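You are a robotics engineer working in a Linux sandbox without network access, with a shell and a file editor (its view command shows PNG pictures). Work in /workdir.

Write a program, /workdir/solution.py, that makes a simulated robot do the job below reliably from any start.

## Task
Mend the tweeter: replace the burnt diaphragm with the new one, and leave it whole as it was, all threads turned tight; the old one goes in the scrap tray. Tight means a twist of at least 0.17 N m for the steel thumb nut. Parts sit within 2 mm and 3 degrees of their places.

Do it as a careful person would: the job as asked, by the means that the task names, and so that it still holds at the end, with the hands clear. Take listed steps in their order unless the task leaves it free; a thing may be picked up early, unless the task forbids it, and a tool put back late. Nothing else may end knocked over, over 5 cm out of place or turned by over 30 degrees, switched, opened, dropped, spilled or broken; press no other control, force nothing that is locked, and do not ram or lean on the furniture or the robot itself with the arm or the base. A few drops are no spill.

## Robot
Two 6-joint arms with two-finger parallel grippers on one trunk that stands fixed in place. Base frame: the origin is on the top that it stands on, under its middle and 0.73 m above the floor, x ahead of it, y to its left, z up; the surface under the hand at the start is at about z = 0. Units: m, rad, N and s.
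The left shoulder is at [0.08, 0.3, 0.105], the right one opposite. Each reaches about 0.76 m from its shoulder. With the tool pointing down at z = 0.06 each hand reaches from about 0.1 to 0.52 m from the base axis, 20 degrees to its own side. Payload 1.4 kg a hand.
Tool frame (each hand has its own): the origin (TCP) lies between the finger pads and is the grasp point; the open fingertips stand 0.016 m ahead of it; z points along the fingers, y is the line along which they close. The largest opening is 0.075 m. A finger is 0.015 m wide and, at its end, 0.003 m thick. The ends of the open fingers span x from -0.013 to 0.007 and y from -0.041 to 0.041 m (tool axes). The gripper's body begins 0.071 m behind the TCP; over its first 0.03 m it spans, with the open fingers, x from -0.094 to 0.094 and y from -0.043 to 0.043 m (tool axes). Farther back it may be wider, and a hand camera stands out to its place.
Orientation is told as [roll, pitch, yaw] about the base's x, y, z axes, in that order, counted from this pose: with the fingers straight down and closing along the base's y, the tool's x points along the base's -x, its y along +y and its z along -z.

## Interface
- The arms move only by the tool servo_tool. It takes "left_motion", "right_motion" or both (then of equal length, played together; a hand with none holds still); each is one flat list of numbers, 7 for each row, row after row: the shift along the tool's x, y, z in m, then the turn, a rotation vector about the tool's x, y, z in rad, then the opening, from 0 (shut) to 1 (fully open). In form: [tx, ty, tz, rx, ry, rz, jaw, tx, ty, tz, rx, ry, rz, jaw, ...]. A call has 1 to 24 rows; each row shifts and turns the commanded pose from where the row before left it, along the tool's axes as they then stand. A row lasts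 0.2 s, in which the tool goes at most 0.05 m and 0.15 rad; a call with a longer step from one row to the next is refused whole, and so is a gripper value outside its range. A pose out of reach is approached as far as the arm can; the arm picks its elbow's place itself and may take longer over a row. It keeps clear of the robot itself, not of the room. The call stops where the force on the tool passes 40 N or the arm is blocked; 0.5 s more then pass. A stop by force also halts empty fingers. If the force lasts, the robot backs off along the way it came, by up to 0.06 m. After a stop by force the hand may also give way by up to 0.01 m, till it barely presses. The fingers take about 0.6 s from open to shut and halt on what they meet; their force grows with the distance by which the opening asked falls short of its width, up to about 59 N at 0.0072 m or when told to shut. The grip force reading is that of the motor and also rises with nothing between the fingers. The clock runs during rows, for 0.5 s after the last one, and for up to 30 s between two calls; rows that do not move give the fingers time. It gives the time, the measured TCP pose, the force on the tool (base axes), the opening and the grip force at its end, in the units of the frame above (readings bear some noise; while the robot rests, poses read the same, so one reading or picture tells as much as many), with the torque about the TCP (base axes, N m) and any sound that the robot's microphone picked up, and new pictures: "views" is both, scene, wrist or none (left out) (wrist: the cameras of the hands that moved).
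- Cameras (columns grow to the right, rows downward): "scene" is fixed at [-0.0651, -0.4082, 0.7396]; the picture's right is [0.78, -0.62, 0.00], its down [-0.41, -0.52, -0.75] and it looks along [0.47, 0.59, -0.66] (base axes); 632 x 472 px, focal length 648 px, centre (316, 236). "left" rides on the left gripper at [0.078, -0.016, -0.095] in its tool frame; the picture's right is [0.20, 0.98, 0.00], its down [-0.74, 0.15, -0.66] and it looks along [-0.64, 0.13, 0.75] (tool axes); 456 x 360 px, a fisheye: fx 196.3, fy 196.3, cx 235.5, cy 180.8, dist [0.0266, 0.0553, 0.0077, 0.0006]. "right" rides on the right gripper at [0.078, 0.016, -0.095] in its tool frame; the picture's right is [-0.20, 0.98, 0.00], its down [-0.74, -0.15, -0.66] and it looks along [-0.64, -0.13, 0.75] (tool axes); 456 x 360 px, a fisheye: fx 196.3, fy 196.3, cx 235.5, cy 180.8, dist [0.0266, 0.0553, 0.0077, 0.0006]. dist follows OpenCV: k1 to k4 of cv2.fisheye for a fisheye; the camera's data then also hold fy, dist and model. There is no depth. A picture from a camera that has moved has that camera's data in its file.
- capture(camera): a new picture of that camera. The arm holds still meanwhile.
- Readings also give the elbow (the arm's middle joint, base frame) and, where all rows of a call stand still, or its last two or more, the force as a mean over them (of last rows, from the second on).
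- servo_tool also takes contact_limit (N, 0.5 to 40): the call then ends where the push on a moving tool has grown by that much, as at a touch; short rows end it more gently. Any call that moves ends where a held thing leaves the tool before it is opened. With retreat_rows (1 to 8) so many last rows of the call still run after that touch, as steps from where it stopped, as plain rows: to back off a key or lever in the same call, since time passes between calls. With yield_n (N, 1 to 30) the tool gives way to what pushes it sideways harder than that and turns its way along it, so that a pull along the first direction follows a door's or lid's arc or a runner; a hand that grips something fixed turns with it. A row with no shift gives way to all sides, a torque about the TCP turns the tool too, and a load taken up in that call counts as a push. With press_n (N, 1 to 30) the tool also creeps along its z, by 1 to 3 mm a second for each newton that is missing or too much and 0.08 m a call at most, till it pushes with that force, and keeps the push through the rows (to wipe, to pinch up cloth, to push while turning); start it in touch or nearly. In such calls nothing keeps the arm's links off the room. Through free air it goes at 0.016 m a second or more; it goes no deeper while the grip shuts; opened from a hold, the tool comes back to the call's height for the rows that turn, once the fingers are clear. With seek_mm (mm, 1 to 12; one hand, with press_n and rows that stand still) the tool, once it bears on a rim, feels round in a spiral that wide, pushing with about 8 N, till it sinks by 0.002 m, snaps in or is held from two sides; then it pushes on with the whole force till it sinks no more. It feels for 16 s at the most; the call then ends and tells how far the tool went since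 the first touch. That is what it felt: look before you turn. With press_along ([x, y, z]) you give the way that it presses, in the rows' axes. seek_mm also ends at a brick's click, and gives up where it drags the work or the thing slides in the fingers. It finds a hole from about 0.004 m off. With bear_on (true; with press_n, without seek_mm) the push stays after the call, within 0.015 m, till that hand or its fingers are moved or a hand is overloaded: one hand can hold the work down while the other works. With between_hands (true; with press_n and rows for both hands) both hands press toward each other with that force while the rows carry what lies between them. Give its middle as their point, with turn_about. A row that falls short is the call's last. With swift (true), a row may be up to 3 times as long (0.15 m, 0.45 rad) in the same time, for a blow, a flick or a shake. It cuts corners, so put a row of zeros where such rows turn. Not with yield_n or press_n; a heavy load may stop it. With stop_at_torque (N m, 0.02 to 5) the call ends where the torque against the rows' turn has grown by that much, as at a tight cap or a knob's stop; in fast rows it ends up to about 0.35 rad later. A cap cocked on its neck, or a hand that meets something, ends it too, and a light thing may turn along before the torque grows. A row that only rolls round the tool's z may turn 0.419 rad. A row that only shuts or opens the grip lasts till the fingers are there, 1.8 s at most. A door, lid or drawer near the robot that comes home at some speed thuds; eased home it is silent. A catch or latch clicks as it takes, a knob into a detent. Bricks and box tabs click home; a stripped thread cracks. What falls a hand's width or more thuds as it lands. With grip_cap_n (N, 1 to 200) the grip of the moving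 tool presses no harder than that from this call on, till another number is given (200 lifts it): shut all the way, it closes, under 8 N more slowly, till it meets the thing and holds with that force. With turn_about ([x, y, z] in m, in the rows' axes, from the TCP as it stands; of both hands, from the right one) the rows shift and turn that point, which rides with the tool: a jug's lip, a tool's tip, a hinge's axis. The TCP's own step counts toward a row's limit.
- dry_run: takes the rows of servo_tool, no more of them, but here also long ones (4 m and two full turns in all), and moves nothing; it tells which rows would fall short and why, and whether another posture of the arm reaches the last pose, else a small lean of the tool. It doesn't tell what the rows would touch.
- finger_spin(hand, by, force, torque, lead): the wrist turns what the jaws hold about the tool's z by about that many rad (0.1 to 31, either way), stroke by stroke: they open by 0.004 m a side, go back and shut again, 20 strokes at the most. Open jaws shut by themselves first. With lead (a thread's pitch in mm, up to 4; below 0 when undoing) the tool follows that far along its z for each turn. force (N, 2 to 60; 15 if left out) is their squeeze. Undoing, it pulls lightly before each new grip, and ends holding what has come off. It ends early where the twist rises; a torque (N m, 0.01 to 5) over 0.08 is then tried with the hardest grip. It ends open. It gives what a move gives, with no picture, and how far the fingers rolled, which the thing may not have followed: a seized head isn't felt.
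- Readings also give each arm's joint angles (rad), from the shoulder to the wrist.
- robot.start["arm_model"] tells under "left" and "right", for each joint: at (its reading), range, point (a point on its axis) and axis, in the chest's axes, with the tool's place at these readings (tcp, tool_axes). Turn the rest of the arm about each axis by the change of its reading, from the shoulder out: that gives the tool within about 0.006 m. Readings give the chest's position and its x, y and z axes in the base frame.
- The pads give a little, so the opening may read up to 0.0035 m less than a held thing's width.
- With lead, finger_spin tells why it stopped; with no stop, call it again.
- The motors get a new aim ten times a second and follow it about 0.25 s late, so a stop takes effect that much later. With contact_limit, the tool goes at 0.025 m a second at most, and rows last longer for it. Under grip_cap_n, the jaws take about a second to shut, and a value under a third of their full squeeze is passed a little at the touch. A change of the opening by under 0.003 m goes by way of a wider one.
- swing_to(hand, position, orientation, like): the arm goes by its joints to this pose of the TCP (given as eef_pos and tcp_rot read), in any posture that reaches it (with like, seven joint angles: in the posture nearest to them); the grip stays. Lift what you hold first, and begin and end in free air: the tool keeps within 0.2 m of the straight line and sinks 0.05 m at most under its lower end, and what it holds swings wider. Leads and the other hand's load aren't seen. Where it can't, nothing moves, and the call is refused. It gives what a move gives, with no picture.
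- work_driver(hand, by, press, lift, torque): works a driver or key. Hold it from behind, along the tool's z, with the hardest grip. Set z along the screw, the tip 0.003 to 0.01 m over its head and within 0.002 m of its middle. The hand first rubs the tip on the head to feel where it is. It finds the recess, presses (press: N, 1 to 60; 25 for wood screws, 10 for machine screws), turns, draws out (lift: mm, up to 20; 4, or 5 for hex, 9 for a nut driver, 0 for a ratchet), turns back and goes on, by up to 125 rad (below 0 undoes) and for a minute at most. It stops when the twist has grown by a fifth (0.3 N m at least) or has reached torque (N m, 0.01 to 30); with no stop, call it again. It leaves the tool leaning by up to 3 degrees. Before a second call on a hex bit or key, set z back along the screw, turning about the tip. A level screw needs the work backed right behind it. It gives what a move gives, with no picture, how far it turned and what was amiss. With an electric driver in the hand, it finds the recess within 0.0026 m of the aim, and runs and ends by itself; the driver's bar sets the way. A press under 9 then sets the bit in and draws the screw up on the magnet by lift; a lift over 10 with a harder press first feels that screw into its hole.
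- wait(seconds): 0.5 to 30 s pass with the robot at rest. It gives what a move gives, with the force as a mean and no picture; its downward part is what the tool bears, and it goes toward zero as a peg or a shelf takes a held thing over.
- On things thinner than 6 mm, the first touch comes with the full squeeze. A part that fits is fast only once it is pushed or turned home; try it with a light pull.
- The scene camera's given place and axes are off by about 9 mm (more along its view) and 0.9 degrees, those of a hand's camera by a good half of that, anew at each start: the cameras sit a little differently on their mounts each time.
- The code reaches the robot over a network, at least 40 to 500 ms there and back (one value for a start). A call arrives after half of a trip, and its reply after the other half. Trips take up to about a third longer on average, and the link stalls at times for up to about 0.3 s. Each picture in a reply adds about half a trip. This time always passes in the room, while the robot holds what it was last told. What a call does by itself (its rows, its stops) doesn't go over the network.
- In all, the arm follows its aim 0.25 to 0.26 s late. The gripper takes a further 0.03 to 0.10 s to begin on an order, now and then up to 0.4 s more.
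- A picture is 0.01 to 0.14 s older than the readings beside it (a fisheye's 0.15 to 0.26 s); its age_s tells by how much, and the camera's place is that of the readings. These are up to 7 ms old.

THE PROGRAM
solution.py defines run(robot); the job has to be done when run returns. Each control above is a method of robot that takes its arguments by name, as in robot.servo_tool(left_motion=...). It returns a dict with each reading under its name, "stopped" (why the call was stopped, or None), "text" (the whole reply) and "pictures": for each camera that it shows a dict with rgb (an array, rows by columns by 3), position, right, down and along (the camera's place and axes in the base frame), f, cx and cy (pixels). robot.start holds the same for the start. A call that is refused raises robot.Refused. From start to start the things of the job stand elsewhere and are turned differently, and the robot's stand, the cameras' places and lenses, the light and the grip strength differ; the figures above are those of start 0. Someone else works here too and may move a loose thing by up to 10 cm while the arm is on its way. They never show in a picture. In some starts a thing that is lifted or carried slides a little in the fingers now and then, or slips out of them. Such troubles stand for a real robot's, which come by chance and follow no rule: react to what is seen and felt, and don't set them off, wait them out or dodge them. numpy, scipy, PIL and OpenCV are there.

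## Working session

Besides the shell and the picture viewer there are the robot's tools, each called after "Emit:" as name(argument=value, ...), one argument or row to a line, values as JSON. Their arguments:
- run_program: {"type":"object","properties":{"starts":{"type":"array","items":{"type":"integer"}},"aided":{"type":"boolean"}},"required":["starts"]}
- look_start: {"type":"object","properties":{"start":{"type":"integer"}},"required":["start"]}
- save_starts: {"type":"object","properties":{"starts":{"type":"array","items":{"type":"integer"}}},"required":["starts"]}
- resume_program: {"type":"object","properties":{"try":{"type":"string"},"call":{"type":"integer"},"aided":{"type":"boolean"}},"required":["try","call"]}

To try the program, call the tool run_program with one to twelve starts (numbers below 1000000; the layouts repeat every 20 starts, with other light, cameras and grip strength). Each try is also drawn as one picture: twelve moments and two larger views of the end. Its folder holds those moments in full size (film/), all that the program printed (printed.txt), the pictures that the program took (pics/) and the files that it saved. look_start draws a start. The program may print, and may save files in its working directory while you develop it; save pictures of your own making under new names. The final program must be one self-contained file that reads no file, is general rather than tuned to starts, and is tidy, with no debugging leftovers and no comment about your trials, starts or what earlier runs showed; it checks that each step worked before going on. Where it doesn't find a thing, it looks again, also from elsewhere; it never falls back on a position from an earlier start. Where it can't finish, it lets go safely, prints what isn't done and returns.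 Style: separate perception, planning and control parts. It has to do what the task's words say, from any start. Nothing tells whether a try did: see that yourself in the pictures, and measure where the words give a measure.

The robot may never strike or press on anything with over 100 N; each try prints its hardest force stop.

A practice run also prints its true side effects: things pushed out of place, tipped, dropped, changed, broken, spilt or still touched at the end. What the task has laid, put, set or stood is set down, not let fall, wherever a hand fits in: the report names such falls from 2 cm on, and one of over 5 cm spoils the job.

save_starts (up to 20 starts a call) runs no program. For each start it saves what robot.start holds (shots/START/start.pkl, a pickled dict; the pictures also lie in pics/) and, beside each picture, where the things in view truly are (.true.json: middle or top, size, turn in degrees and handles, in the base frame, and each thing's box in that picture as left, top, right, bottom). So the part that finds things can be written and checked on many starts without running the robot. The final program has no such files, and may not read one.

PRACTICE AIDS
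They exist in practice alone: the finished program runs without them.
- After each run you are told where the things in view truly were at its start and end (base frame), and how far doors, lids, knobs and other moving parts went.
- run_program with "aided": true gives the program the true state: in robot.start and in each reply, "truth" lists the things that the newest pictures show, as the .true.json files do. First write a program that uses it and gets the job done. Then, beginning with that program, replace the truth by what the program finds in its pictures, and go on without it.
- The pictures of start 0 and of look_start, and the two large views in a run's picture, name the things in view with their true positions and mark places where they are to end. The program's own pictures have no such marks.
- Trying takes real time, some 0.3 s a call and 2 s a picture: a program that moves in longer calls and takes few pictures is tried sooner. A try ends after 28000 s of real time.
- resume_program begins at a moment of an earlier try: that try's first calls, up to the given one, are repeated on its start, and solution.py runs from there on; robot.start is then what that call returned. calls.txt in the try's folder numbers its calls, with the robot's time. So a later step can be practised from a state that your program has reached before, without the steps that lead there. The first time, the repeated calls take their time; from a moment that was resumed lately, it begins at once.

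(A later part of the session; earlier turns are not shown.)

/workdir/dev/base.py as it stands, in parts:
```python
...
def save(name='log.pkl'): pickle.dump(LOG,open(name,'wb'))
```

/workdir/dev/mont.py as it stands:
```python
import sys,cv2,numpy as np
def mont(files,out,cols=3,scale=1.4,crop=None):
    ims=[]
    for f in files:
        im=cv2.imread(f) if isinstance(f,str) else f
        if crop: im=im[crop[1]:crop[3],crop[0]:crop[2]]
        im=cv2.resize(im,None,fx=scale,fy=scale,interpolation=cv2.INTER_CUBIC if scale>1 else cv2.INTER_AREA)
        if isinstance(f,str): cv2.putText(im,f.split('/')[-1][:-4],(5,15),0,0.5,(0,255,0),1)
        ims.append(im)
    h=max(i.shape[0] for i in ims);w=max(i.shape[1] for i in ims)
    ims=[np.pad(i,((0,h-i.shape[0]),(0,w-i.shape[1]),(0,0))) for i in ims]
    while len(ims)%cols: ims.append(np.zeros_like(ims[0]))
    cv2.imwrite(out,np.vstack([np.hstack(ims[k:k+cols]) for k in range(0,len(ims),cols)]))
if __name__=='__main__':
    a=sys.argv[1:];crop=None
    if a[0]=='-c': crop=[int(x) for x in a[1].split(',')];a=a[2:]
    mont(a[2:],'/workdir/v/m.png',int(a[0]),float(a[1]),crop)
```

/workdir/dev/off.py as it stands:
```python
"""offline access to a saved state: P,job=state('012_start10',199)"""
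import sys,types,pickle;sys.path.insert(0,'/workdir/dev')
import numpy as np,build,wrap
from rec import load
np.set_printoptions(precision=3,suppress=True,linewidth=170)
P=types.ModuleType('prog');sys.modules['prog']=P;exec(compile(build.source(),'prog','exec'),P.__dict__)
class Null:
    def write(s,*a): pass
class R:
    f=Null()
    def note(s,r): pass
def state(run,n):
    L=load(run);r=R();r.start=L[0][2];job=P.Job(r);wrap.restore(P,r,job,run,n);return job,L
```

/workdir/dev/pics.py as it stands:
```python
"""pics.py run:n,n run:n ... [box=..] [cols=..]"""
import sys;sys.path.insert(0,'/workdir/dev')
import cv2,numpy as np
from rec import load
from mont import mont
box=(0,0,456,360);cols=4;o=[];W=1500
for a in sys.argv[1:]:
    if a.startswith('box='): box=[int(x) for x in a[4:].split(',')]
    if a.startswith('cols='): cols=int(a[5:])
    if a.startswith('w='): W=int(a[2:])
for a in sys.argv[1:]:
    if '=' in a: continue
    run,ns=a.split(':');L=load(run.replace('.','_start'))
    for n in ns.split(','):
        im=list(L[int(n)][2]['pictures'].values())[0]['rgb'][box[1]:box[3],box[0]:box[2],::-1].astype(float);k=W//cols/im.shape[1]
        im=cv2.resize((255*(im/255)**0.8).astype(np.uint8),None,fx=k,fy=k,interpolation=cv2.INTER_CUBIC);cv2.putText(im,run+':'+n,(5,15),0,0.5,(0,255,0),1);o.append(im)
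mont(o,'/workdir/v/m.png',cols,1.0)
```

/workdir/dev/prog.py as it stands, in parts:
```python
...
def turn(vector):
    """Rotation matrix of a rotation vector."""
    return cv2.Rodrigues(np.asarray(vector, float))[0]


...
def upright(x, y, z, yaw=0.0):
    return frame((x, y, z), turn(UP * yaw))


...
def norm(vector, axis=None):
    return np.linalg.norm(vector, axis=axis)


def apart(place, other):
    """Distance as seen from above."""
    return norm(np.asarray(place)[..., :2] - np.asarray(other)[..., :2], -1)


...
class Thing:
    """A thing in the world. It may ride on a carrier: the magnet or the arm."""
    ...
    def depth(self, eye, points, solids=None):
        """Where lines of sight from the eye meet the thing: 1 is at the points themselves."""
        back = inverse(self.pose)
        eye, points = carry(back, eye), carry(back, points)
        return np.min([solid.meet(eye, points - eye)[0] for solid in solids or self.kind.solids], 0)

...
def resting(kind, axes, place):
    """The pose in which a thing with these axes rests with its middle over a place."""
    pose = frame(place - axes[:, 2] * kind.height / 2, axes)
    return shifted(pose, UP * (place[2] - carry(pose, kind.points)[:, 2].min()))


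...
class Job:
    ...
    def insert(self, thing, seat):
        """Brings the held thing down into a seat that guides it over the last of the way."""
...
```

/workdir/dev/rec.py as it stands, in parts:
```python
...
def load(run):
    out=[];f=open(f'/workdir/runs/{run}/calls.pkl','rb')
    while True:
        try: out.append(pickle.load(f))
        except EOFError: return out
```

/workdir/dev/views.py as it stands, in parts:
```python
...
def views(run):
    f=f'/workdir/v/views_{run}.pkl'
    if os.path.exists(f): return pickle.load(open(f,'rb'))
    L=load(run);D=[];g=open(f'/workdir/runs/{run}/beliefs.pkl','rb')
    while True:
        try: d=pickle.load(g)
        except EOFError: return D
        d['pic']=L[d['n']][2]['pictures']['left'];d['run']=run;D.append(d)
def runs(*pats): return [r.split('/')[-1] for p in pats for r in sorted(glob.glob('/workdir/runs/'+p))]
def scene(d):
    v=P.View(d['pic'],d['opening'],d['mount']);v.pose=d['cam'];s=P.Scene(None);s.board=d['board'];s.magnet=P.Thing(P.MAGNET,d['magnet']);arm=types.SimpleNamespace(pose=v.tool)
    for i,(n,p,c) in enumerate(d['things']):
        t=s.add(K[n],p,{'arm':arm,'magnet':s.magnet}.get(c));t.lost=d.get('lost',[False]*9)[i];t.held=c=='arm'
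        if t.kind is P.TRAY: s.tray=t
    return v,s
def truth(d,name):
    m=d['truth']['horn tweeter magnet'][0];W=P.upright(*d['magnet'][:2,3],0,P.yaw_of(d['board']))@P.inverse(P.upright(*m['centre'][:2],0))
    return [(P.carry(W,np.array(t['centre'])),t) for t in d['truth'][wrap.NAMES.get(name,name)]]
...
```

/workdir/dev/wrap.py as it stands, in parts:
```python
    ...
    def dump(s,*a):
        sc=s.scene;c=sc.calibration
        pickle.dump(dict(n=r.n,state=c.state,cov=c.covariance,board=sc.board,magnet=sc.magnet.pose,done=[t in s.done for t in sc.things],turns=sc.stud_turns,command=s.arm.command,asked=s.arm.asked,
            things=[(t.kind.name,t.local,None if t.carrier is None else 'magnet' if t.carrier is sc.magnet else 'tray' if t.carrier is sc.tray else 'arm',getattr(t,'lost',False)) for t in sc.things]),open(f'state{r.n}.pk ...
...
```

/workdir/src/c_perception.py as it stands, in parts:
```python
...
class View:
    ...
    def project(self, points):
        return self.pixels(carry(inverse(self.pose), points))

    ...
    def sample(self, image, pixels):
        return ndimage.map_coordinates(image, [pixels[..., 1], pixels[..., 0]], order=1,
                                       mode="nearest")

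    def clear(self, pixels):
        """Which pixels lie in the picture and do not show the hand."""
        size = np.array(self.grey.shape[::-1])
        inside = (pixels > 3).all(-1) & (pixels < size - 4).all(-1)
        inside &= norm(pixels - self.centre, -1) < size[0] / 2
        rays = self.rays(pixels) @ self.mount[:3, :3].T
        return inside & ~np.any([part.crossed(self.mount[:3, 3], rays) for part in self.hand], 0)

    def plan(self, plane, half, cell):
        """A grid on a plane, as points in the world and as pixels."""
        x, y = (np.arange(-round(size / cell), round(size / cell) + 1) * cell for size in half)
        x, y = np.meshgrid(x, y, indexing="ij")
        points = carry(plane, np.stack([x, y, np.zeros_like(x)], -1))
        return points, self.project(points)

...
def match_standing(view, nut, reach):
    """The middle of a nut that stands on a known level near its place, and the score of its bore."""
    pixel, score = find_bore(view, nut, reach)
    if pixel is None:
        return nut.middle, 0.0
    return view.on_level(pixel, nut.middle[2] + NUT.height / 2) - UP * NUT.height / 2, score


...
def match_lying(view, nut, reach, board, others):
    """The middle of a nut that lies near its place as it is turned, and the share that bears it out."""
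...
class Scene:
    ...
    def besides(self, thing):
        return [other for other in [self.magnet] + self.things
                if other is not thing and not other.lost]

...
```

```bash
cd /workdir && awk '/put_in rear cover/{p=1} p' runs/016_start77/sum.txt | grep -v WEAK | cut -c1-170 | head -90
```

```text
== #221 t435 put_in rear cover at 399 254 11
#223 loc cover 1.14 d[-0.0 -0.1] e[-0.3 0.9 0.1] z11 dy-0.3
#225 loc cover 1.15 d[0.1 0.0] e[-0.2 1.0 0.0] z11 dy-0.2
#229 loc cover 1.16 d[0.2 0.2] e[-0.1 1.2 0.1] z11 dy-0.4
#233 loc cover 1.16 d[0.3 0.1] e[0.1 0.3 0.2] z11 dy-0.2
#234 taken o0.0293 g43.7 yaw-0.20 e[-0.5 0.8 0.8] z17 dy-0.2
#236 held 0.74 d[-0.8 -0.6 0.5|-0.1 0.0 -0.1] e[-0.0 0.6 0.1] z107 dy0.5
#238 descend -0.4 -0.7 31.1 e[-0.5 0.3 1.1] z77 dy-0.2
#240 held 0.91 d[0.5 0.3 -0.3|0.0 0.1 -0.1] e[0.3 0.6 -0.5] z73 dy-0.3
#244 descend 0.1 -0.3 12.4 e[-0.8 -0.3 -0.6] z60 dy0.1
#245 descend 0.2 0.1 8.4 e[-0.7 0.1 -0.6] z56 dy0.1
#247 wiggle 46.5 e[0.4 0.2 -0.5] z47 dy-0.3
#247 inserted e[0.4 0.2 -0.5] z47 dy-0.3
#250 loc cover 0.92 NONE e[0.0 0.0 0.0] z47 dy-0.1
#250 sits False e[0.0 0.0 0.0] z47 dy-0.1
!! #250 rear cover: it does not sit in its place 
#256 ident rear cover guess 403 54 25 1.11 axis 0.00 -0.00 1.00 e[0.1 -0.1 0.2] z47 dy0.9
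== #256 t485 put_aside rear cover at 388 48 47
#258 loc cover 1.08 d[-0.3 0.1] e[-0.2 -0.0 -0.0] z47 dy-0.3
#260 loc cover 1.06 d[0.1 0.2] e[-0.0 0.2 -0.2] z47 dy0.2
#264 loc cover 0.98 d[0.2 0.1] e[0.2 0.4 -0.5] z47 dy0.1
#267 loc cover 1.10 d[-0.0 -0.2] e[0.2 0.2 -0.3] z47 dy0.3
#270 taken o0.0289 g38.8 yaw0.05 e[-0.4 0.3 0.4] z75 dy0.5
#272 held 0.98 d[0.5 0.3 -0.1|-0.0 -0.3 -0.0] e[0.1 1.2 -0.1] z32 dy0.9
#273 press 0.9 -1.8 -0.1 e[-0.7 0.4 -0.1] z11 dy0.9
#276 loc cover 1.16 d[0.3 -0.1] e[-0.5 0.4 -0.0] z11 dy0.4
== #276 t514 put_in damper cap at 388 48 59
#278 loc cap 1.00 d[0.1 -1.0] e[0.0 0.0 -0.1] z59
#278 sits True e[0.0 1.0 -0.3] z59
== #278 t520 put_in rear cover at 313 188 11
#280 loc cover 1.15 d[0.1 0.3] e[-0.3 0.7 -0.0] z11 dy0.4
#282 loc cover 1.16 d[-0.1 0.1] e[-0.4 0.9 -0.0] z11 dy0.5
#286 loc cover 1.15 d[0.1 -0.4] e[-0.4 0.6 -0.2] z11 dy0.3
#289 loc cover 1.16 d[0.0 -0.1] e[-0.4 0.6 -0.2] z11 dy0.3
#290 taken o0.0291 g38.7 yaw-0.47 e[-0.3 0.8 -0.0] z17 dy0.3
#292 held 0.74 d[0.5 -0.5 0.1|-0.2 -0.2 0.2] e[-0.4 0.2 0.6] z105 dy-0.4
#294 descend -0.2 -0.1 32.9 e[0.7 0.9 0.9] z79 dy-0.0
#296 held 0.90 d[-0.3 0.2 -0.3|0.0 0.4 0.1] e[-0.1 -0.1 0.7] z74 dy-0.0
#300 descend -0.6 -0.8 13.5 e[-0.6 -0.7 -0.5] z60 dy-0.2
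#301 descend -0.5 0.2 7.4 e[0.7 1.0 0.5] z54 dy-0.1
#303 wiggle 46.8 e[0.2 0.1 -0.2] z47 dy0.6
#303 inserted e[0.2 0.1 -0.2] z47 dy0.6
#306 loc cover 0.88 NONE e[0.0 0.0 0.0] z47 dy0.9
#306 sits False e[0.0 0.0 0.0] z47 dy0.9
!! #306 rear cover: it does not sit in its place 
#312 ident rear cover guess 403 53 25 1.09 axis 0.00 0.00 1.00 e[0.1 0.1 0.1] z47 dy1.6
== #312 t570 put_aside rear cover at 388 48 47
#314 loc cover 1.18 d[-0.6 -0.3] e[-0.5 -0.2 0.1] z47 dy0.8
#316 loc cover 1.15 d[0.2 0.0] e[-0.2 -0.2 -0.0] z47 dy0.8
#320 loc cover 0.98 d[-0.0 0.1] e[-0.2 0.0 -0.1] z47 dy0.9
#322 loc cover 1.07 d[0.2 -0.1] e[-0.0 -0.0 -0.1] z47 dy0.6
#325 taken o0.029 g43.6 yaw0.04 e[-0.1 0.2 0.7] z73 dy-0.3
#327 held 0.97 d[-0.7 0.2 -0.6|-0.3 -0.5 0.0] e[0.5 1.4 0.2] z33 dy0.2
#328 press -0.2 0.3 -0.7 e[-0.2 1.7 -0.7] z11 dy0.4
#331 loc cover 1.15 d[0.3 -0.6] e[0.1 1.0 0.0] z11 dy0.2
== #331 t596 put_in damper cap at 388 48 59
#333 loc cap 1.00 d[0.3 -1.1] e[0.3 -0.1 -0.1] z59
#333 sits True e[0.0 1.0 -0.3] z59
== #333 t602 put_in rear cover at 313 190 11
#335 loc cover 1.15 d[0.0 0.2] e[0.2 1.3 -0.1] z11 dy0.2
#337 loc cover 1.15 d[0.0 0.0] e[0.2 1.4 -0.0] z11 dy0.3
#341 loc cover 1.16 d[-0.1 -0.1] e[0.1 1.3 -0.2] z11 dy0.1
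#344 loc cover 1.16 d[0.2 0.3] e[0.2 0.7 -0.2] z11 dy0.2
#345 taken o0.0291 g38.3 yaw-0.47 e[0.6 0.4 0.7] z17 dy0.1
#347 held 0.73 d[0.2 -0.4 0.7|-0.2 0.2 0.3] e[-0.6 0.6 0.9] z107 dy-0.2
#349 descend -0.8 -0.4 32.0 e[0.2 -0.3 1.0] z77 dy0.2
#351 held 0.87 d[-0.1 -0.0 -0.9|0.2 -0.3 -0.3] e[-0.0 0.7 -0.3] z75 dy-0.2
#355 descend -0.4 -0.3 15.5 e[0.6 1.6 -0.5] z63 dy0.6
#358 held 0.96 d[0.2 0.5 0.2|0.0 0.2 -0.0] e[0.3 0.5 0.3] z70 dy-0.6
#362 descend -0.2 0.7 11.5 e[0.8 0.8 0.5] z58 dy0.1
#363 descend 0.4 0.0 8.0 e[0.5 -0.1 1.0] z54 dy0.2
#364 inserted e[-0.4 0.2 0.4] z47 dy0.1
#367 loc cover 0.98 d[0.4 0.5] e[0.5 0.5 -0.0] z47 dy9.0
#367 sits True e[0.0 -0.0 0.0] z47 dy-0.1
== #367 t640 screw_on thumb nut at 269 56 11
#369 loc nut 0.75 d[-0.6 -0.7] e[-0.4 0.6 -0.6] z11
#371 loc nut 0.71 d[0.0 0.3] e[-0.4 0.9 -0.6] z11
#375 loc nut 0.76 d[0.1 0.1] e[-0.4 1.0 -0.6] z11
#378 loc nut 0.68 d[-0.3 0.3] e[-0.8 1.3 -0.6] z11
#379 taken o0.0244 g22.1 yaw-1.26 e[0.1 1.9 -0.1] z19
#381 held 0.25 d[-0.0 -0.2 0.1|0.2 0.3 -0.0] e[-0.9 0.7 0.6] z107
#383 held 0.25 d[-0.0 -0.5 -0.2|0.5 0.6 -0.0] e[-1.0 0.7 1.4] z93
#387 descend -0.0 -0.5 7.0 e[-2.0 0.3 0.2] z87
#389 gauge 0.74 d[1.6 -0.7 -1.0] e[0.2 -0.1 -0.3] z87
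#394 descend 1.1 0.2 6.4 e[-0.8 -1.0 -0.4] z87
#396 gauge 0.75 d[0.0 -0.2 -0.1] e[-0.5 -0.5 -0.3] z87
#401 descend 0.2 -0.1 0.8 e[0.1 -0.2 -0.1] z81 yaw-91
#402 inserted e[0.1 -0.2 -0.1] z81 yaw-91
#403 gauge 0.71 d[0.1 -0.1 -0.3] e[0.4 -0.3 -0.8] z81 yaw-91
#418 stroke g43 T0.09  e[-0.0 -0.1 -0.6] z77 yaw-53
```

```bash
cd /workdir && cat dev/views.py && python3 - <<'E'
import sys;sys.path.insert(0,'dev')
from views import *
V=views('016_start76')
last=None
for d in V:
    if 200<d['n']<300:
        s=' | '.join('%.0f %.0f %.0f t%s'%(*(np.array(x['centre'])*1000),x['tilt']) for x in d['truth']['steel thumb nut'])
        if s!=last: print(d['n'],s)
        last=s
E
python3 dev/pics.py 016.76:265,267,279,281,297,299 cols=3 w=1500
```

```text
"""views('014_start42') -> list of looks; scene(d) -> (view, Scene) with the beliefs of that moment"""
import sys,os,glob;sys.path.insert(0,'/workdir/dev')
from off import *
K={k.name:k for k in (P.COVER,P.CAP,P.BURNT,P.NUT,P.NEW,P.TRAY)}
def views(run):
    f=f'/workdir/v/views_{run}.pkl'
    if os.path.exists(f): return pickle.load(open(f,'rb'))
    L=load(run);D=[];g=open(f'/workdir/runs/{run}/beliefs.pkl','rb')
    while True:
        try: d=pickle.load(g)
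        except EOFError: return D
        d['pic']=L[d['n']][2]['pictures']['left'];d['run']=run;D.append(d)
def runs(*pats): return [r.split('/')[-1] for p in pats for r in sorted(glob.glob('/workdir/runs/'+p))]
def scene(d):
    v=P.View(d['pic'],d['opening'],d['mount']);v.pose=d['cam'];s=P.Scene(None);s.board=d['board'];s.magnet=P.Thing(P.MAGNET,d['magnet']);arm=types.SimpleNamespace(pose=v.tool)
    for i,(n,p,c) in enumerate(d['things']):
        t=s.add(K[n],p,{'arm':arm,'magnet':s.magnet}.get(c));t.lost=d.get('lost',[False]*9)[i];t.held=c=='arm'
        if t.kind is P.TRAY: s.tray=t
    return v,s
def truth(d,name):
    m=d['truth']['horn tweeter magnet'][0];W=P.upright(*d['magnet'][:2,3],0,P.yaw_of(d['board']))@P.inverse(P.upright(*m['centre'][:2],0))
    return [(P.carry(W,np.array(t['centre'])),t) for t in d['truth'][wrap.NAMES.get(name,name)]]
def at(run,n): return [d for d in views(run) if d['n']==n][0]
205 257 19 24 t0 | 298 -32 24 t0 | 257 110 24 t0
267 240 -73 24 t179 | 298 -32 24 t0 | 257 110 24 t0
269 240 -72 24 t180 | 298 -32 24 t0 | 257 110 24 t0
295 239 -74 24 t180 | 298 -33 24 t0 | 257 110 24 t0
```

View /workdir/v/m.png

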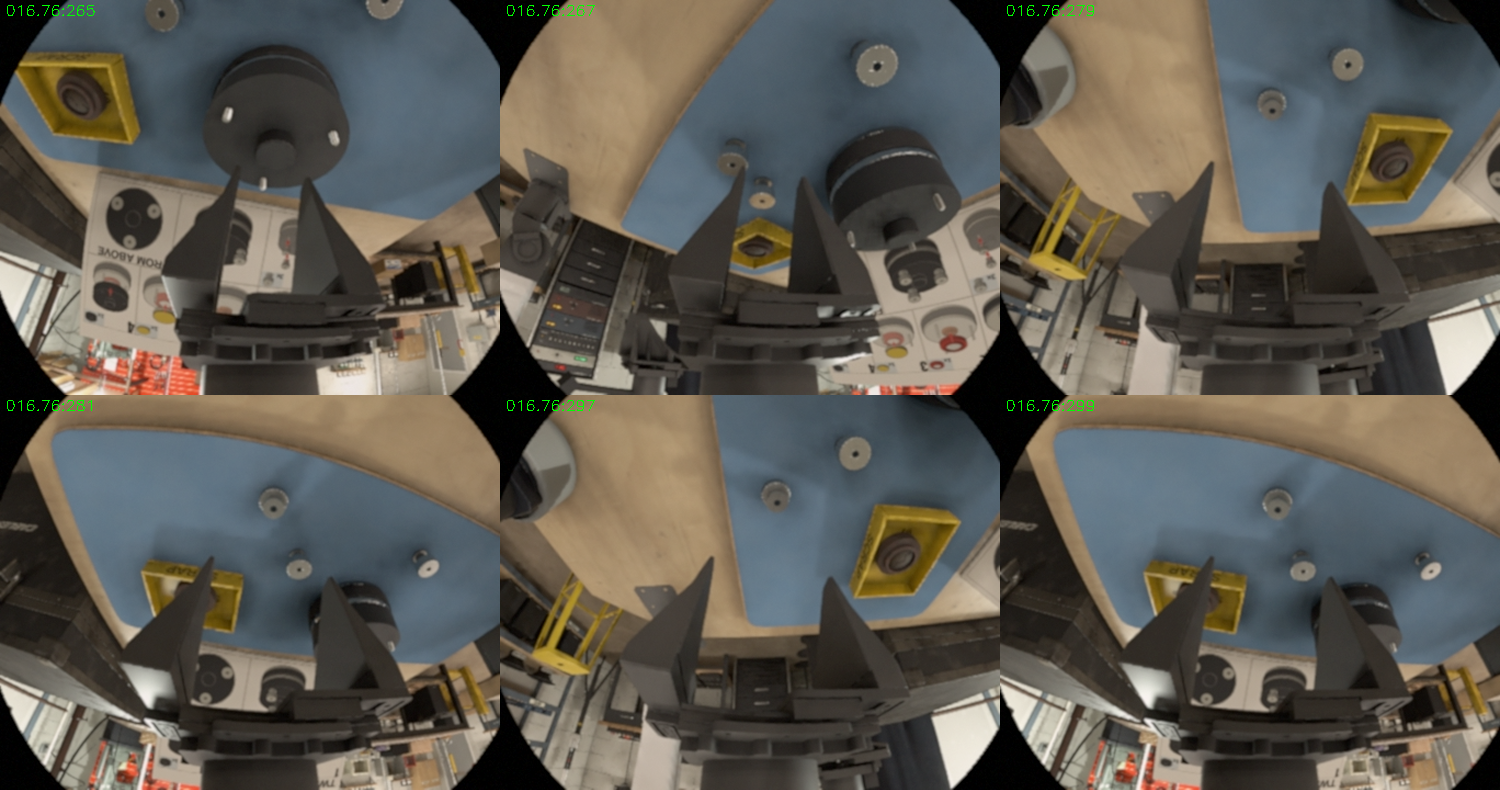

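```bash
cd /workdir && cat dev/t_ident.py; cat dev/off.py; cat dev/ed.py; cat dev/fake.py; cat dev/stub.py; ls dev v | head -120; du -sh runs
```

```text
from views import *
import time
def test(run,idx,ns,pair=None):
    run=run.replace('.','_start')
    for n in ns:
        d=at(run,n);v,s=scene(d);t=s.things[idx];t.lost=True;t.carrier=None
        T=[(c,x) for c,x in truth(d,t.kind.name) if all(P.norm(c-o.middle)>0.012 for o in s.besides(t) if o.kind is t.kind)]
        t0=time.time();G=s.guesses(v,t);c,x=T[0]
        print(run,n,t.kind.name,'true',(c*1000).round(),x['tilt'],'| guesses',[(round(P.norm(g.middle-c)*1000)) for g in G],'stud' if t.kind is P.NUT and s.find_on_stud(v,t) else '','%.1fs'%(time.time()-t0))
    if pair:
        V=[scene(at(run,n))[0] for n in pair]
        for g in G[:3]:
            t0=time.time();p=s.identify(V,g)
            print('     ident',round(P.norm(g.middle-c)*1000),None if p is None else (((P.Thing(t.kind,p).middle-c)*1000).round(1),p[:3,2].round(2)),'%.1fs'%(time.time()-t0))
if __name__=='__main__':
    test('015.60',3,[48,50],[48,50]);test('015.60',5,[157,162,164],[157,162])
    test('015.61',3,[48],[48,50]);test('015.61',3,[63]);test('015.61',4,[89]);test('015.61',5,[117,122,126,129],[117,129])
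    test('015.62',3,[52,55],[52,55]);test('015.62',3,[72,77],[77,82]);test('015.62',4,[125,133,138],[125,138])
    test('015.63',3,[48,64,80]);test('015.63',4,[115,118],[115,118]);test('015.63',5,[145,150,156],[145,156])
    test('015.64',2,[197,199],[199,201]);test('015.65',2,[190,192],[192,194]);test('015.66',2,[174],[176,178]);test('015.67',2,[158],[160,162])
    test('015.68',6,[176,181],[176,183]);test('015.69',6,[179,184],[179,189]);test('015.66',1,[140]);test('015.70',1,[206,208]);test('015.71',0,[239]);test('015.71',0,[272])
"""offline access to a saved state: P,job=state('012_start10',199)"""
import sys,types,pickle;sys.path.insert(0,'/workdir/dev')
import numpy as np,build,wrap
from rec import load
np.set_printoptions(precision=3,suppress=True,linewidth=170)
P=types.ModuleType('prog');sys.modules['prog']=P;exec(compile(build.source(),'prog','exec'),P.__dict__)
class Null:
    def write(s,*a): pass
class R:
    f=Null()
    def note(s,r): pass
def state(run,n):
    L=load(run);r=R();r.start=L[0][2];job=P.Job(r);wrap.restore(P,r,job,run,n);return job,L
A,B,C,D,E,F=['/workdir/src/'+n for n in ('a_geometry.py','b_things.py','c_perception.py','d_planning.py','e_control.py','f_job.py')]
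def sub(path,a,b):
    s=open(path).read();assert s.count(a)==1,(path,a[:80],s.count(a));open(path,'w').write(s.replace(a,b))
def func(path,name,new,indent=''):
    """replaces the def/class of that name (up to the next blank line followed by same-or-less indent)"""
    import re
    s=open(path).read();m=list(re.finditer(r'^'+indent+r'(def|class) '+name+r'\b',s,re.M));assert len(m)==1,(name,len(m));i=m[0].start()
    e=re.search(r'\n\n+(?= {0,%d}\S)'%len(indent),s[i:]);j=i+e.start() if e else len(s.rstrip('\n'))
    open(path,'w').write(s[:i]+new.strip('\n')+s[j:])
def meth(path,name,new): func(path,name,new,'    ')
"""Offline smoke test of planning and control: an ideal arm, and perception that always agrees."""
import sys,time;sys.path.insert(0,'/workdir/dev')
import prog as P,numpy as np
from rec import load
from scipy.spatial.transform import Rotation
S=load('009_start10')[0][2]
class R:
    start=S;Refused=ValueError;n=0;t=0
    def __init__(s):
        s.T=P.frame(S['left_eef_pos'],Rotation.from_euler('xyz',S['left_tcp_rot']).as_matrix()@P.TOOL_DOWN);s.L=P.Linkage(S,'left');s.q=s.L.home
    def capture(s,camera): s.n+=1;return S
    def servo_tool(s,left_motion=None,right_motion=None,**k):
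        s.n+=1
        if right_motion: return S
        for row in np.reshape(left_motion,(-1,7)):
            assert P.norm(row[:3])<0.05 and P.norm(row[3:6])<(0.45 if k.get('swift') else 0.15) and 0<=row[6]<=1
            s.T=s.T@P.frame(row[:3],P.turn(row[3:6]));s.q,m=s.L.solve(s.T,s.q);s.t+=0.2
            if m>1e-4 or np.minimum(s.q-s.L.limits[:,0],s.L.limits[:,1]-s.q).min()<0.02: print('   limit',s.n,s.T[:3,3].round(3),round(m,4),s.q.round(2))
        q=np.zeros(7);q[s.L.used]=s.q;s.t+=0.7
        return {'left_eef_pos':s.T[:3,3].copy(),'left_tcp_rot':Rotation.from_matrix(s.T[:3,:3]@P.TOOL_DOWN).as_euler('xyz'),'left_joint angles':q,'left_opening':row[6]*0.075+0.003,'left_grip_force':20,'left_ft_torque':[0,0,0.4],'stopped':None,'text':''}
r=R();D=[float(x) for x in sys.argv[1:]] or [0.337,0.199,0.387,-0.145,1.57]
def fb(s,v,j): s.board=P.upright(0.357,0.065,0.011);return True
def ft(s,v,j): s.magnet=P.Thing(P.MAGNET,P.upright(0.367,0.065,0.011));s.stud_turns=[0]*3;return True
P.Scene.find_board=fb;P.Scene.find_tweeter=ft;P.Scene.observe=lambda *a,**k:None;P.Scene.find_studs=lambda *a:None
P.Scene.locate=lambda s,v,t,*a:t.pose;P.Scene.in_hand=lambda s,v,t,*a:t.pose
def search(s,v,t,j):
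    if t.kind is P.BURNT: t.put(t.pose,s.tray)
    elif t.kind is P.NEW: return False
    elif t.kind is P.TRAY: t.put(P.upright(*D[2:4],0.011,D[4]))
    return True
P.Scene.find=search;P.Scene.guesses=lambda s,v,t:[P.Thing(P.NEW,P.upright(*D[:2],0.011))];P.Scene.identify=lambda s,v,g:g.pose;P.View.tweeter_support=(0,0);P.Scene.gauge=lambda s,v,t,*a:t.pose
ob=P.Planner.best
def best(s,hands,costs,o,ig):
    t=time.time();h=ob(s,hands,costs,o,ig);pts=s.obstacles(ig);hi=pts[pts[:,2]>P.carry(h,P.FINGERTIP*(1,0,1))[2]-0.001]
    print(ig.kind.name,h[:3,3].round(3),'yaw %.2f lean %.2f clear %.1f room %.2f %.2fs'%(P.hand_yaw(h),np.arccos(-h[2,2]),1000*min(x.distance(P.carry(P.inverse(h),hi)).min() for x in P.fingers(o)+[P.PALM,P.CAMERA]),s.room(h),time.time()-t));return h
P.Planner.best=best
t=time.time();P.run(r);print(r.n,r.t,time.time()-t)
import sys; sys.path.insert(0,'/workdir/dev'); import wrap
def run(robot): wrap.go(robot)
dev:
__pycache__
audit.py
base.py
build.py
core1.py
crop.py
ctl1.py
ctl2.py
drops.py
ed.py
exp008.py
exp011.py
exp013.py
fake.py
fakex.py
jl.py
kin.py
lag.py
mont.py
moved.py
nutset.py
nuttest.py
off.py
pic.py
pics.py
poses.pkl
prog.py
rec.py
replay.py
sq.py
stub.py
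study1.py
study2.py
study3.py
study4.py
study5.py
sv.py
t1.py
t2.py
t3.py
t4.py
t_bore.py
t_brown.py
t_burnt.py
t_ident.py
t_so.py
tq.py
views.py
viewset.py
vis0.py
wrap.py

v:
a.png
held.pkl
leaf.png
m.png
nuts_012_start0.pkl
nuts_012_start10.pkl
nuts_012_start14.pkl
nuts_012_start18.pkl
scenes0.png
scenes12.png
scenes16.png
scenes4.png
scenes8.png
scenes_rest.png
views_012_start10.pkl
views_012_start14.pkl
views_012_start18.pkl
views_013_start20.pkl
views_013_start21.pkl
views_013_start22.pkl
views_013_start23.pkl
views_013_start24.pkl
views_013_start25.pkl
views_013_start26.pkl
views_013_start27.pkl
views_013_start28.pkl
views_013_start29.pkl
views_013_start31.pkl
views_013_start32.pkl
views_014_start41.pkl
views_014_start42.pkl
views_014_start43.pkl
views_014_start45.pkl
views_014_start46.pkl
views_014_start47.pkl
views_014_start49.pkl
views_014_start51.pkl
views_014_start53.pkl
views_014_start55.pkl
views_014_start57.pkl
views_014_start59.pkl
4.6G	runs
```

```bash
cd /workdir && cat > dev/t_nut3.py <<'E'
"""collects close views of loose nuts with their true way of resting -> v/nut3.pkl"""
from views import *
import random
random.seed(1);out=[]
for run in runs('013*','014*','015*','016*'):
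    got={0:[],1:[],2:[]}
    for d in views(run):
        if 'steel thumb nut' not in d['truth'] or 'horn tweeter magnet' not in d['truth'] or d['magnet'] is None: continue
        eye=d['cam'][:3,3]
        for c,x in truth(d,'thumb nut'):
            if x['foot_top_z'][0]>0.013: continue
            k=0 if x['tilt']<10 else 2 if x['tilt']>170 else 1
            if not (0.13<P.norm(c-eye)<0.2 and P.apart(c,eye)<0.09): continue
            v,s=scene(d) if k or random.random()<0.1 else (None,None)
            if v is None: continue
            px=v.project(c+np.array([[0,0,0],[.018,0,0],[-.018,0,0],[0,.018,0],[0,-.018,0]]))
            if not v.clear(px).all() or any(t.held for t in s.things): continue
            if min(t.depth(eye,c[None])[0] for t in s.besides(None) if t.kind is not P.NUT)<1: continue
            got[k].append((d,c,x,k))
    for k in got: random.shuffle(got[k]);out+=got[k][:(2,10,10)[k]]
    print(run,[len(g) for g in got.values()],end='; ')
pickle.dump(out,open('/workdir/v/nut3.pkl','wb'));print(len(out))
E
cd dev && time python3 t_nut3.py
```

```text
013_start20 [0, 1, 0]; 013_start21 [0, 0, 0]; 013_start22 [0, 0, 0]; 013_start23 [0, 0, 0]; 013_start24 [0, 0, 0]; 013_start25 [0, 0, 0]; 013_start26 [0, 0, 0]; 013_start27 [0, 0, 0]; 013_start28 [0, 0, 1]; 013_start29 [0, 0, 0]; 013_start31 [0, 0, 0]; 013_start32 [0, 0, 0]; 014_start41 [2, 0, 0]; 014_start42 [0, 0, 0]; 014_start43 [2, 0, 0]; 014_start45 [1, 0, 0]; 014_start46 [3, 0, 0]; 014_start47 [1, 0, 0]; 014_start49 [0, 0, 0]; 014_start51 [0, 0, 0]; 014_start53 [0, 0, 0]; 014_start55 [2, 0, 0]; 014_start57 [1, 0, 0]; 014_start59 [1, 0, 0]; 015_start60 [0, 0, 0]; 015_start61 [0, 0, 0]; 015_start62 [0, 2, 0]; 015_start63 [0, 2, 0]; 015_start64 [1, 0, 0]; 015_start65 [1, 0, 0]; 015_start66 [2, 0, 0];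 015_start67 [2, 0, 0]; 015_start68 [0, 0, 0]; 015_start69 [0, 0, 0]; 015_start70 [0, 0, 0]; 015_start71 [0, 0, 0]; 016_start72 [2, 4, 0]; 016_start73 [0, 0, 0]; 016_start74 [1, 0, 0]; 016_start75 [2, 0, 0]; 016_start76 [1, 4, 27]; 016_start77 [0, 0, 0]; 016_start78 [1, 0, 0]; 016_start79 [1, 0, 0]; 016_start80 [1, 0, 0]; 016_start81 [0, 0, 0]; 016_start82 [0, 0, 0]; 016_start83 [3, 0, 0]; 53
real	0m13.144s
user	0m8.435s
sys	0m3.147s
```

```bash
cd /workdir/dev && cat > t_nut4.py <<'E'
from views import *
import cv2
def tile(v,c,half=0.02,n=160):
    pts,px=v.plan(P.upright(c[0],c[1],P.BOARD_TOP+P.NUT.height),(half,half),2*half/n)
    return np.stack([v.sample(v.rgb[...,i],px) for i in range(3)],-1).clip(0,255).astype(np.uint8)
S=pickle.load(open('/workdir/v/nut3.pkl','rb'));T=[]
for d,c,x,k in S:
    if k==0 and len([1 for t in T if t[0]==0])>=8: continue
    v,s=scene(d);known=[t for t in s.besides(None) if P.norm(t.middle-c)>0.02]
    r=[]
    for tilt in (0,np.pi):
        nut=P.Thing(P.NUT,P.resting(P.NUT,P.turn((0,tilt,0)),np.r_[c[:2],P.BOARD_TOP]))
        m,sc=P.match_standing(v,nut,0.012);r+=[sc,P.norm(m-c)*1000]
        r+=[P.match_lying(v,nut,0.005,s.board,known)[1]]
    ly=max(P.match_lying(v,P.Thing(P.NUT,P.resting(P.NUT,P.turn(P.UP*a*np.pi/8)@P.turn((0,np.pi/2,0)),np.r_[c[:2],P.BOARD_TOP])),0.005,s.board,known)[1] for a in range(16))
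    print(d['run'],d['n'],'ULI'[k],'up %.2f e%.1f look %.2f | inv %.2f e%.1f look %.2f'%tuple(r),'| lying %.2f'%ly)
    im=np.ascontiguousarray(tile(v,c));cv2.putText(im,f"{d['run'][-2:]}:{d['n']}",(2,12),0,0.4,(255,255,0));T.append((k,im))
T=[t for k,t in sorted(T,key=lambda t:t[0])];T+=[T[0]*0]*(-len(T)%8)
cv2.imwrite('/workdir/v/m.png',np.vstack([np.hstack(T[i:i+8]) for i in range(0,len(T),8)])[...,::-1])
E
python3 t_nut4.py
```

```text
013_start20 279 L up 0.32 e6.9 look 0.72 | inv 0.36 e7.4 look 0.79 | lying 1.28
013_start28 285 I up 0.56 e1.1 look 0.94 | inv 0.51 e0.8 look 1.05 | lying 1.10
014_start41 244 U up 0.76 e1.2 look 0.98 | inv 0.38 e2.6 look 1.04 | lying 1.08
014_start41 136 U up 0.74 e1.6 look 0.96 | inv 0.41 e3.2 look 0.95 | lying 1.19
014_start43 236 U up 0.71 e1.8 look 0.97 | inv 0.42 e3.6 look 0.82 | lying 1.18
014_start43 185 U up 0.91 e1.8 look 0.97 | inv 0.27 e2.6 look 0.93 | lying 1.19
014_start45 288 U up 0.90 e1.0 look 1.00 | inv 0.29 e1.6 look 1.00 | lying 1.18
014_start46 116 U up 0.92 e0.9 look 0.98 | inv 0.27 e2.5 look 0.86 | lying 1.19
014_start46 168 U up 0.90 e1.2 look 0.95 | inv 0.28 e1.4 look 0.90 | lying 1.18
014_start47 198 U up 0.92 e1.3 look 1.00 | inv 0.28 e1.7 look 0.95 | lying 1.20
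015_start62 85 L up 0.45 e10.1 look 0.74 | inv 0.42 e9.9 look 0.80 | lying 1.28
015_start62 87 L up 0.41 e10.3 look 0.72 | inv 0.40 e10.3 look 0.80 | lying 1.27
015_start63 66 L up 0.42 e8.0 look 0.61 | inv 0.46 e7.7 look 0.69 | lying 1.16
015_start63 68 L up 0.33 e7.6 look 0.59 | inv 0.40 e7.3 look 0.66 | lying 1.17
016_start72 144 L up 0.27 e6.8 look 0.74 | inv 0.30 e6.5 look 0.80 | lying 1.27
016_start72 146 L up 0.30 e6.6 look 0.72 | inv 0.34 e6.5 look 0.79 | lying 1.25
016_start72 139 L up 0.13 e2.0 look 0.85 | inv 0.24 e6.6 look 0.92 | lying 1.28
016_start72 141 L up 0.25 e5.3 look 0.78 | inv 0.33 e5.1 look 0.87 | lying 1.22
016_start76 491 L up 0.34 e8.2 look 0.83 | inv 0.43 e7.6 look 0.90 | lying 1.30
016_start76 510 L up 0.25 e5.2 look 0.85 | inv 0.17 e5.9 look 0.85 | lying 1.22
016_start76 512 L up 0.38 e11.3 look 0.89 | inv 0.26 e3.5 look 0.94 | lying 1.37
016_start76 493 L up 0.18 e5.3 look 0.81 | inv 0.29 e4.5 look 0.88 | lying 1.29
016_start76 349 I up 0.56 e0.6 look 1.04 | inv 0.48 e0.7 look 1.15 | lying 1.27
016_start76 299 I up 0.49 e1.1 look 1.04 | inv 0.55 e0.9 look 1.16 | lying 1.26
016_start76 372 I up 0.49 e0.6 look 0.92 | inv 0.58 e0.9 look 0.99 | lying 1.01
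016_start76 477 I up 0.50 e2.4 look 0.92 | inv 0.60 e0.8 look 1.00 | lying 1.01
016_start76 403 I up 0.53 e1.5 look 1.00 | inv 0.51 e0.6 look 1.12 | lying 1.21
016_start76 316 I up 0.44 e0.6 look 1.02 | inv 0.53 e1.2 look 1.16 | lying 1.25
016_start76 438 I up 0.51 e0.9 look 1.00 | inv 0.53 e1.7 look 1.13 | lying 1.24
016_start76 332 I up 0.50 e0.6 look 1.02 | inv 0.47 e0.6 look 1.15 | lying 1.26
016_start76 366 I up 0.53 e0.6 look 0.99 | inv 0.48 e0.8 look 1.12 | lying 1.22
016_start76 455 I up 0.51 e0.6 look 1.01 | inv 0.53 e1.3 look 1.13 | lying 1.24
```

View /workdir/v/m.png

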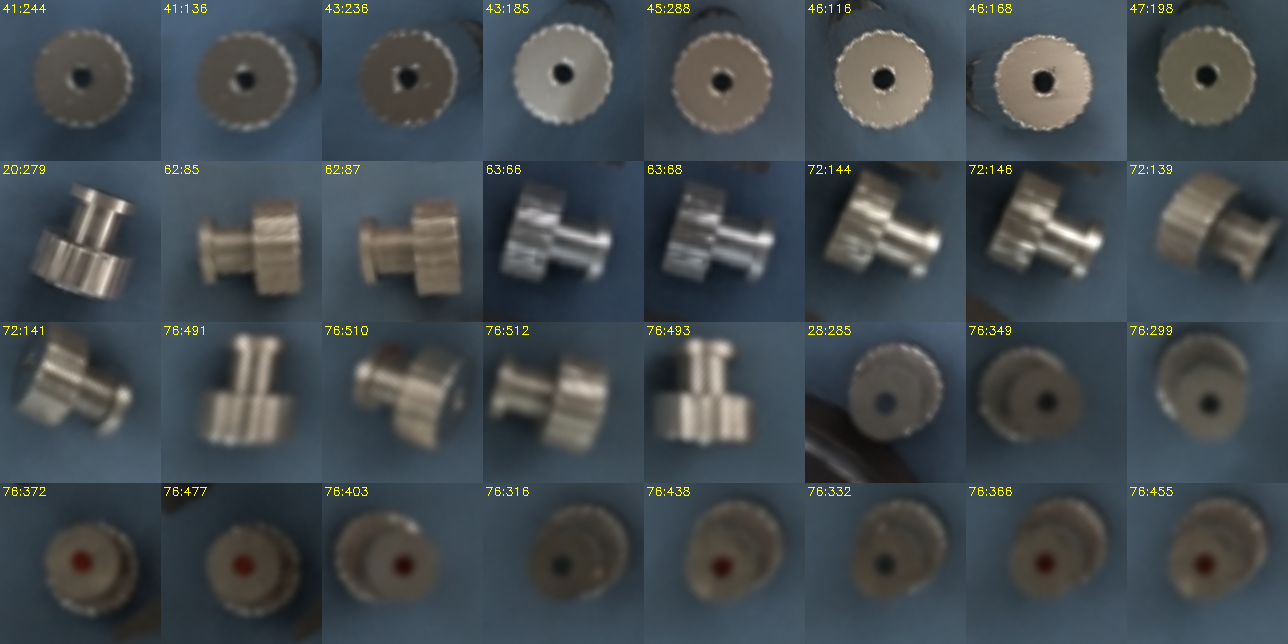

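```bash
cd /workdir && grep -n -E -A3 '^#?(33[5-9]|34[0-2]|37[5-7]|52[12]) ' runs/016_start76/log.txt | cut -c1-200 | head -80; grep -h STOP runs/01[3-6]*/sum.txt | grep -v 'left the tool' | cut -d' ' -f2- | sed 's/row [0-9]*//' | sort | uniq -c; grep -l 'blocked' runs/01[3-6]*/sum.txt
```

```text
744:#335 servo  t666.6 w10 o0.0369 g0.0 F[0.4, 1.1, 1.3] T[-0.02, 0.08, -0.03]  
745-     at 267.4 288.0 73.6 yaw 2.19 lag 0.0 0.7 -2.5 
746-     look #336 b81/82 t34/40
747-   > #336 loc nut 1.06 d[0.6 1.9] e[1.2 0.8 -0.7] z11 TILT180 axis -0.59 0.81 0.00
748:#337 servo  t668.5 w2 o0.0369 g0.0 F[-0.2, -0.3, 1.2] T[-0.01, 0.02, -0.04]  
749-     at 268.4 290.7 61.5 yaw 2.20 lag -0.3 0.6 -2.9 
750-     look #338 b73/73 t28/37
751-   > #338 loc nut 0.98 d[-0.0 0.0] e[1.1 0.8 -0.7] z11 TILT180 axis -0.59 0.81 0.00
752:#339 servo  t669.9 w1 o0.0369 g0.0 F[0.3, -0.2, 0.8] T[0.01, 0.04, -0.02]  
753-     at 267.2 290.4 54.9 yaw 2.20 lag 0.8 0.7 -1.7 
754:#340 servo  t671.6 w2 o0.0369 g0.0 F[-3.0, -2.3, 5.0] T[0.05, 0.04, 0.01]  the left forearm leant on something, up to 19 N
755-     at 273.1 292.9 43.2 yaw 2.20 lag -4.5 -1.6 -9.4 
756:#341 servo  t672.8 w2 o0.0369 g0.0 F[-5.9, -9.6, 10.7] T[0.02, -0.02, 0.04]  the left forearm leant on something, up to 26 N
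757-     at 273.8 292.7 40.4 yaw 2.19 lag -8.7 -3.1 -16.8 
758:#342 servo  t673.7 w1 o0.0369 g0.0 F[-1.6, -1.9, 1.9] T[0.03, 0.0, -0.02] stopped in row 2 (left hand): the arm was blocked (forearm on something outside); the commanded pose is now the measured o
759-     at 275.0 293.1 41.0 yaw 2.19 lag 0.0 0.0 0.0 
760-   > #342 STOP stopped in row 2 (left hand): the arm was blocked (forearm on something outside); the commanded pose is now the measured one
761-   > !! #342 thumb nut: the arm was stopped on its way 
--
826:#375 servo  t750.2 w2 o0.0369 g0.0 F[-6.0, -9.3, 8.7] T[0.05, -0.06, 0.03]  the left forearm leant on something, up to 23 N | stops so far: 1
827-     at 289.2 288.3 39.6 yaw 2.10 lag -7.3 -0.1 -13.8 
828:#376 servo  t751.5 w2 o0.0369 g0.2 F[-8.7, -14.2, 14.9] T[0.08, -0.14, -0.02]  the left forearm leant on something, up to 34 N | hardest press of base, trunk or arm so far: 34 N | stops so far: 1
829-     at 289.9 288.4 38.6 yaw 2.10 lag -13.9 -0.5 -21.6 
830:#377 servo  t752.6 w2 o0.0369 g0.1 F[-2.5, -0.3, 0.1] T[0.08, 0.04, -0.06] stopped in row 3 (left hand): the arm was blocked (forearm on something outside); the commanded pose is now the measured 
831-     at 291.6 289.0 40.0 yaw 2.10 lag 0.0 0.0 0.0 
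832-   > #377 STOP stopped in row 3 (left hand): the arm was blocked (forearm on something outside); the commanded pose is now the measured one
833-   > !! #377 thumb nut: the arm was stopped on its way 
--
1132:#521 servo  t1059.7 w3 o0.0237 g20.1 F[-0.6, -0.6, -1.7] T[-0.04, 0.0, -0.03]  the left forearm leant on something, up to 4 N | hardest press of base, trunk or arm so far: 46 N | stops so far: 2
1133-     at 289.1 285.6 36.4 yaw 1.26 lag 3.6 2.0 6.0 e[-0.3 -0.6 0.9] z11 TILT77
1134-   > #521 taken o0.0237 g20.1 yaw1.26 e[-0.3 -0.6 0.9] z11 TILT77
1135:#522 servo  t1061.8 w3 o0.0237 g19.9 F[-0.6, -1.0, 0.8] T[-0.04, 0.06, 0.03] stopped in row 3 (left hand): the arm was blocked; the commanded pose is now the measured one the left forearm leant o
1136-     at 285.9 285.2 70.6 yaw 1.26 lag 0.0 0.0 0.0 e[-0.6 -0.9 1.1] z45 TILT77
1137-   > #522 STOP stopped in row 3 (left hand): the arm was blocked; the commanded pose is now the measured one
1138-   > !! #522 thumb nut: the arm was stopped on its way 
      1 STOP out of reach
      1 STOP stopped in  (left hand): it sank and bears again, or is held from two sides; the commanded pose is now the measured one
      2 STOP stopped in  (left hand): the arm was blocked (forearm on something outside); the commanded pose is now the measured one
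      1 STOP stopped in  (left hand): the arm was blocked; the commanded pose is now the measured one
      6 STOP stopped in  (left hand): the force on the tool passed its limit at 40 N (the readings are from after the stop); the commanded pose is now the me
      3 STOP stopped in  (left hand): the force on the tool passed its limit at 40 N (the readings are from after the stop); the commanded pose is now the mea
runs/016_start76/sum.txt
```

```bash
cd /workdir && ls runs/016_start76 runs/016_start76/film | head -60; grep -h -o -E 'the left [a-z ]* leant on something, up to [0-9]+ N' runs/01[3-6]*/log.txt | sort | uniq -c | sort -rn | head; grep -c 'leant' runs/01[3-6]*/log.txt | grep -v ':0'; grep leant runs/016_start76/log.txt | cut -c1-30 | tr '\n' ' '
```

```text
runs/016_start76:
beliefs.pkl
calls.pkl
calls.txt
film
film.png
log.txt
pics
printed.txt
prog_used.py
solution.py
state120.pkl
state140.pkl
state160.pkl
state17.pkl
state179.pkl
state205.pkl
state22.pkl
state235.pkl
state25.pkl
state265.pkl
state268.pkl
state281.pkl
state294.pkl
state299.pkl
state313.pkl
state318.pkl
state329.pkl
state334.pkl
state343.pkl
state349.pkl
state363.pkl
state368.pkl
state378.pkl
state384.pkl
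state398.pkl
state403.pkl
state417.pkl
state422.pkl
state435.pkl
state440.pkl
state452.pkl
state457.pkl
state468.pkl
state473.pkl
state488.pkl
state493.pkl
state507.pkl
state512.pkl
state522.pkl
state528.pkl
state533.pkl
state54.pkl
state582.pkl
state630.pkl
state675.pkl
state83.pkl
sum.txt

runs/016_start76/film:
      2 the left forearm leant on something, up to 19 N
      2 the left forearm leant on something, up to 14 N
      1 the left forearm leant on something, up to 8 N
      1 the left forearm leant on something, up to 5 N
      1 the left forearm leant on something, up to 47 N
      1 the left forearm leant on something, up to 4 N
      1 the left forearm leant on something, up to 34 N
      1 the left forearm leant on something, up to 29 N
      1 the left forearm leant on something, up to 26 N
      1 the left forearm leant on something, up to 23 N
runs/015_start60/log.txt:2
runs/016_start76/log.txt:12
#340 servo  t671.6 w2 o0.0369  #341 servo  t672.8 w2 o0.0369  #342 servo  t673.7 w1 o0.0369  #374 servo  t749.0 w2 o0.0369  #375 servo  t750.2 w2 o0.0369  #376 servo  t751.5 w2 o0.0369  #377 servo  t752.6 w2 o0.0369  #518 servo  t1055.9 w1 o0.0366 #519 servo  t1057.1 w2 o0.0368 #520 servo  t1058.3 w3 o0.0237 #521 servo  t1059.7 w3 o0.0237 #522 servo  t1061.8 w3 o0.0237 
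```

```bash
cd /workdir && grep -B1 -A1 leant runs/015_start60/log.txt | cut -c1-200; python3 - <<'E'
from PIL import Image
im=Image.open('runs/016_start76/film.png');print(im.size);im.thumbnail((1500,1500));im.save('v/m.png')
E
```

```text
   > == #164 t434 take_out thumb nut at 431 458 12
#165 servo  t441.1 w7 o0.0364 g0.1 F[0.3, 2.8, 3.6] T[-0.08, 0.13, -0.1] stopped in row 10 (left hand): the force on the tool passed its limit at 40 N (the readings are from after the stop); the comma
     at 422.4 464.2 146.9 yaw 2.12 lag 0.0 0.0 0.0 
--
   > == #168 t445 take_out thumb nut at 176 494 12
#169 servo  t453.6 w6 o0.0338 g0.1 F[2.4, -0.9, 2.7] T[-0.04, 0.0, -0.02] stopped in row 14 (left hand): the force on the tool passed its limit at 40 N (the readings are from after the stop); the comm
     at 399.5 447.1 154.3 yaw 0.88 lag 0.0 0.0 0.0 
(1280, 1000)
```

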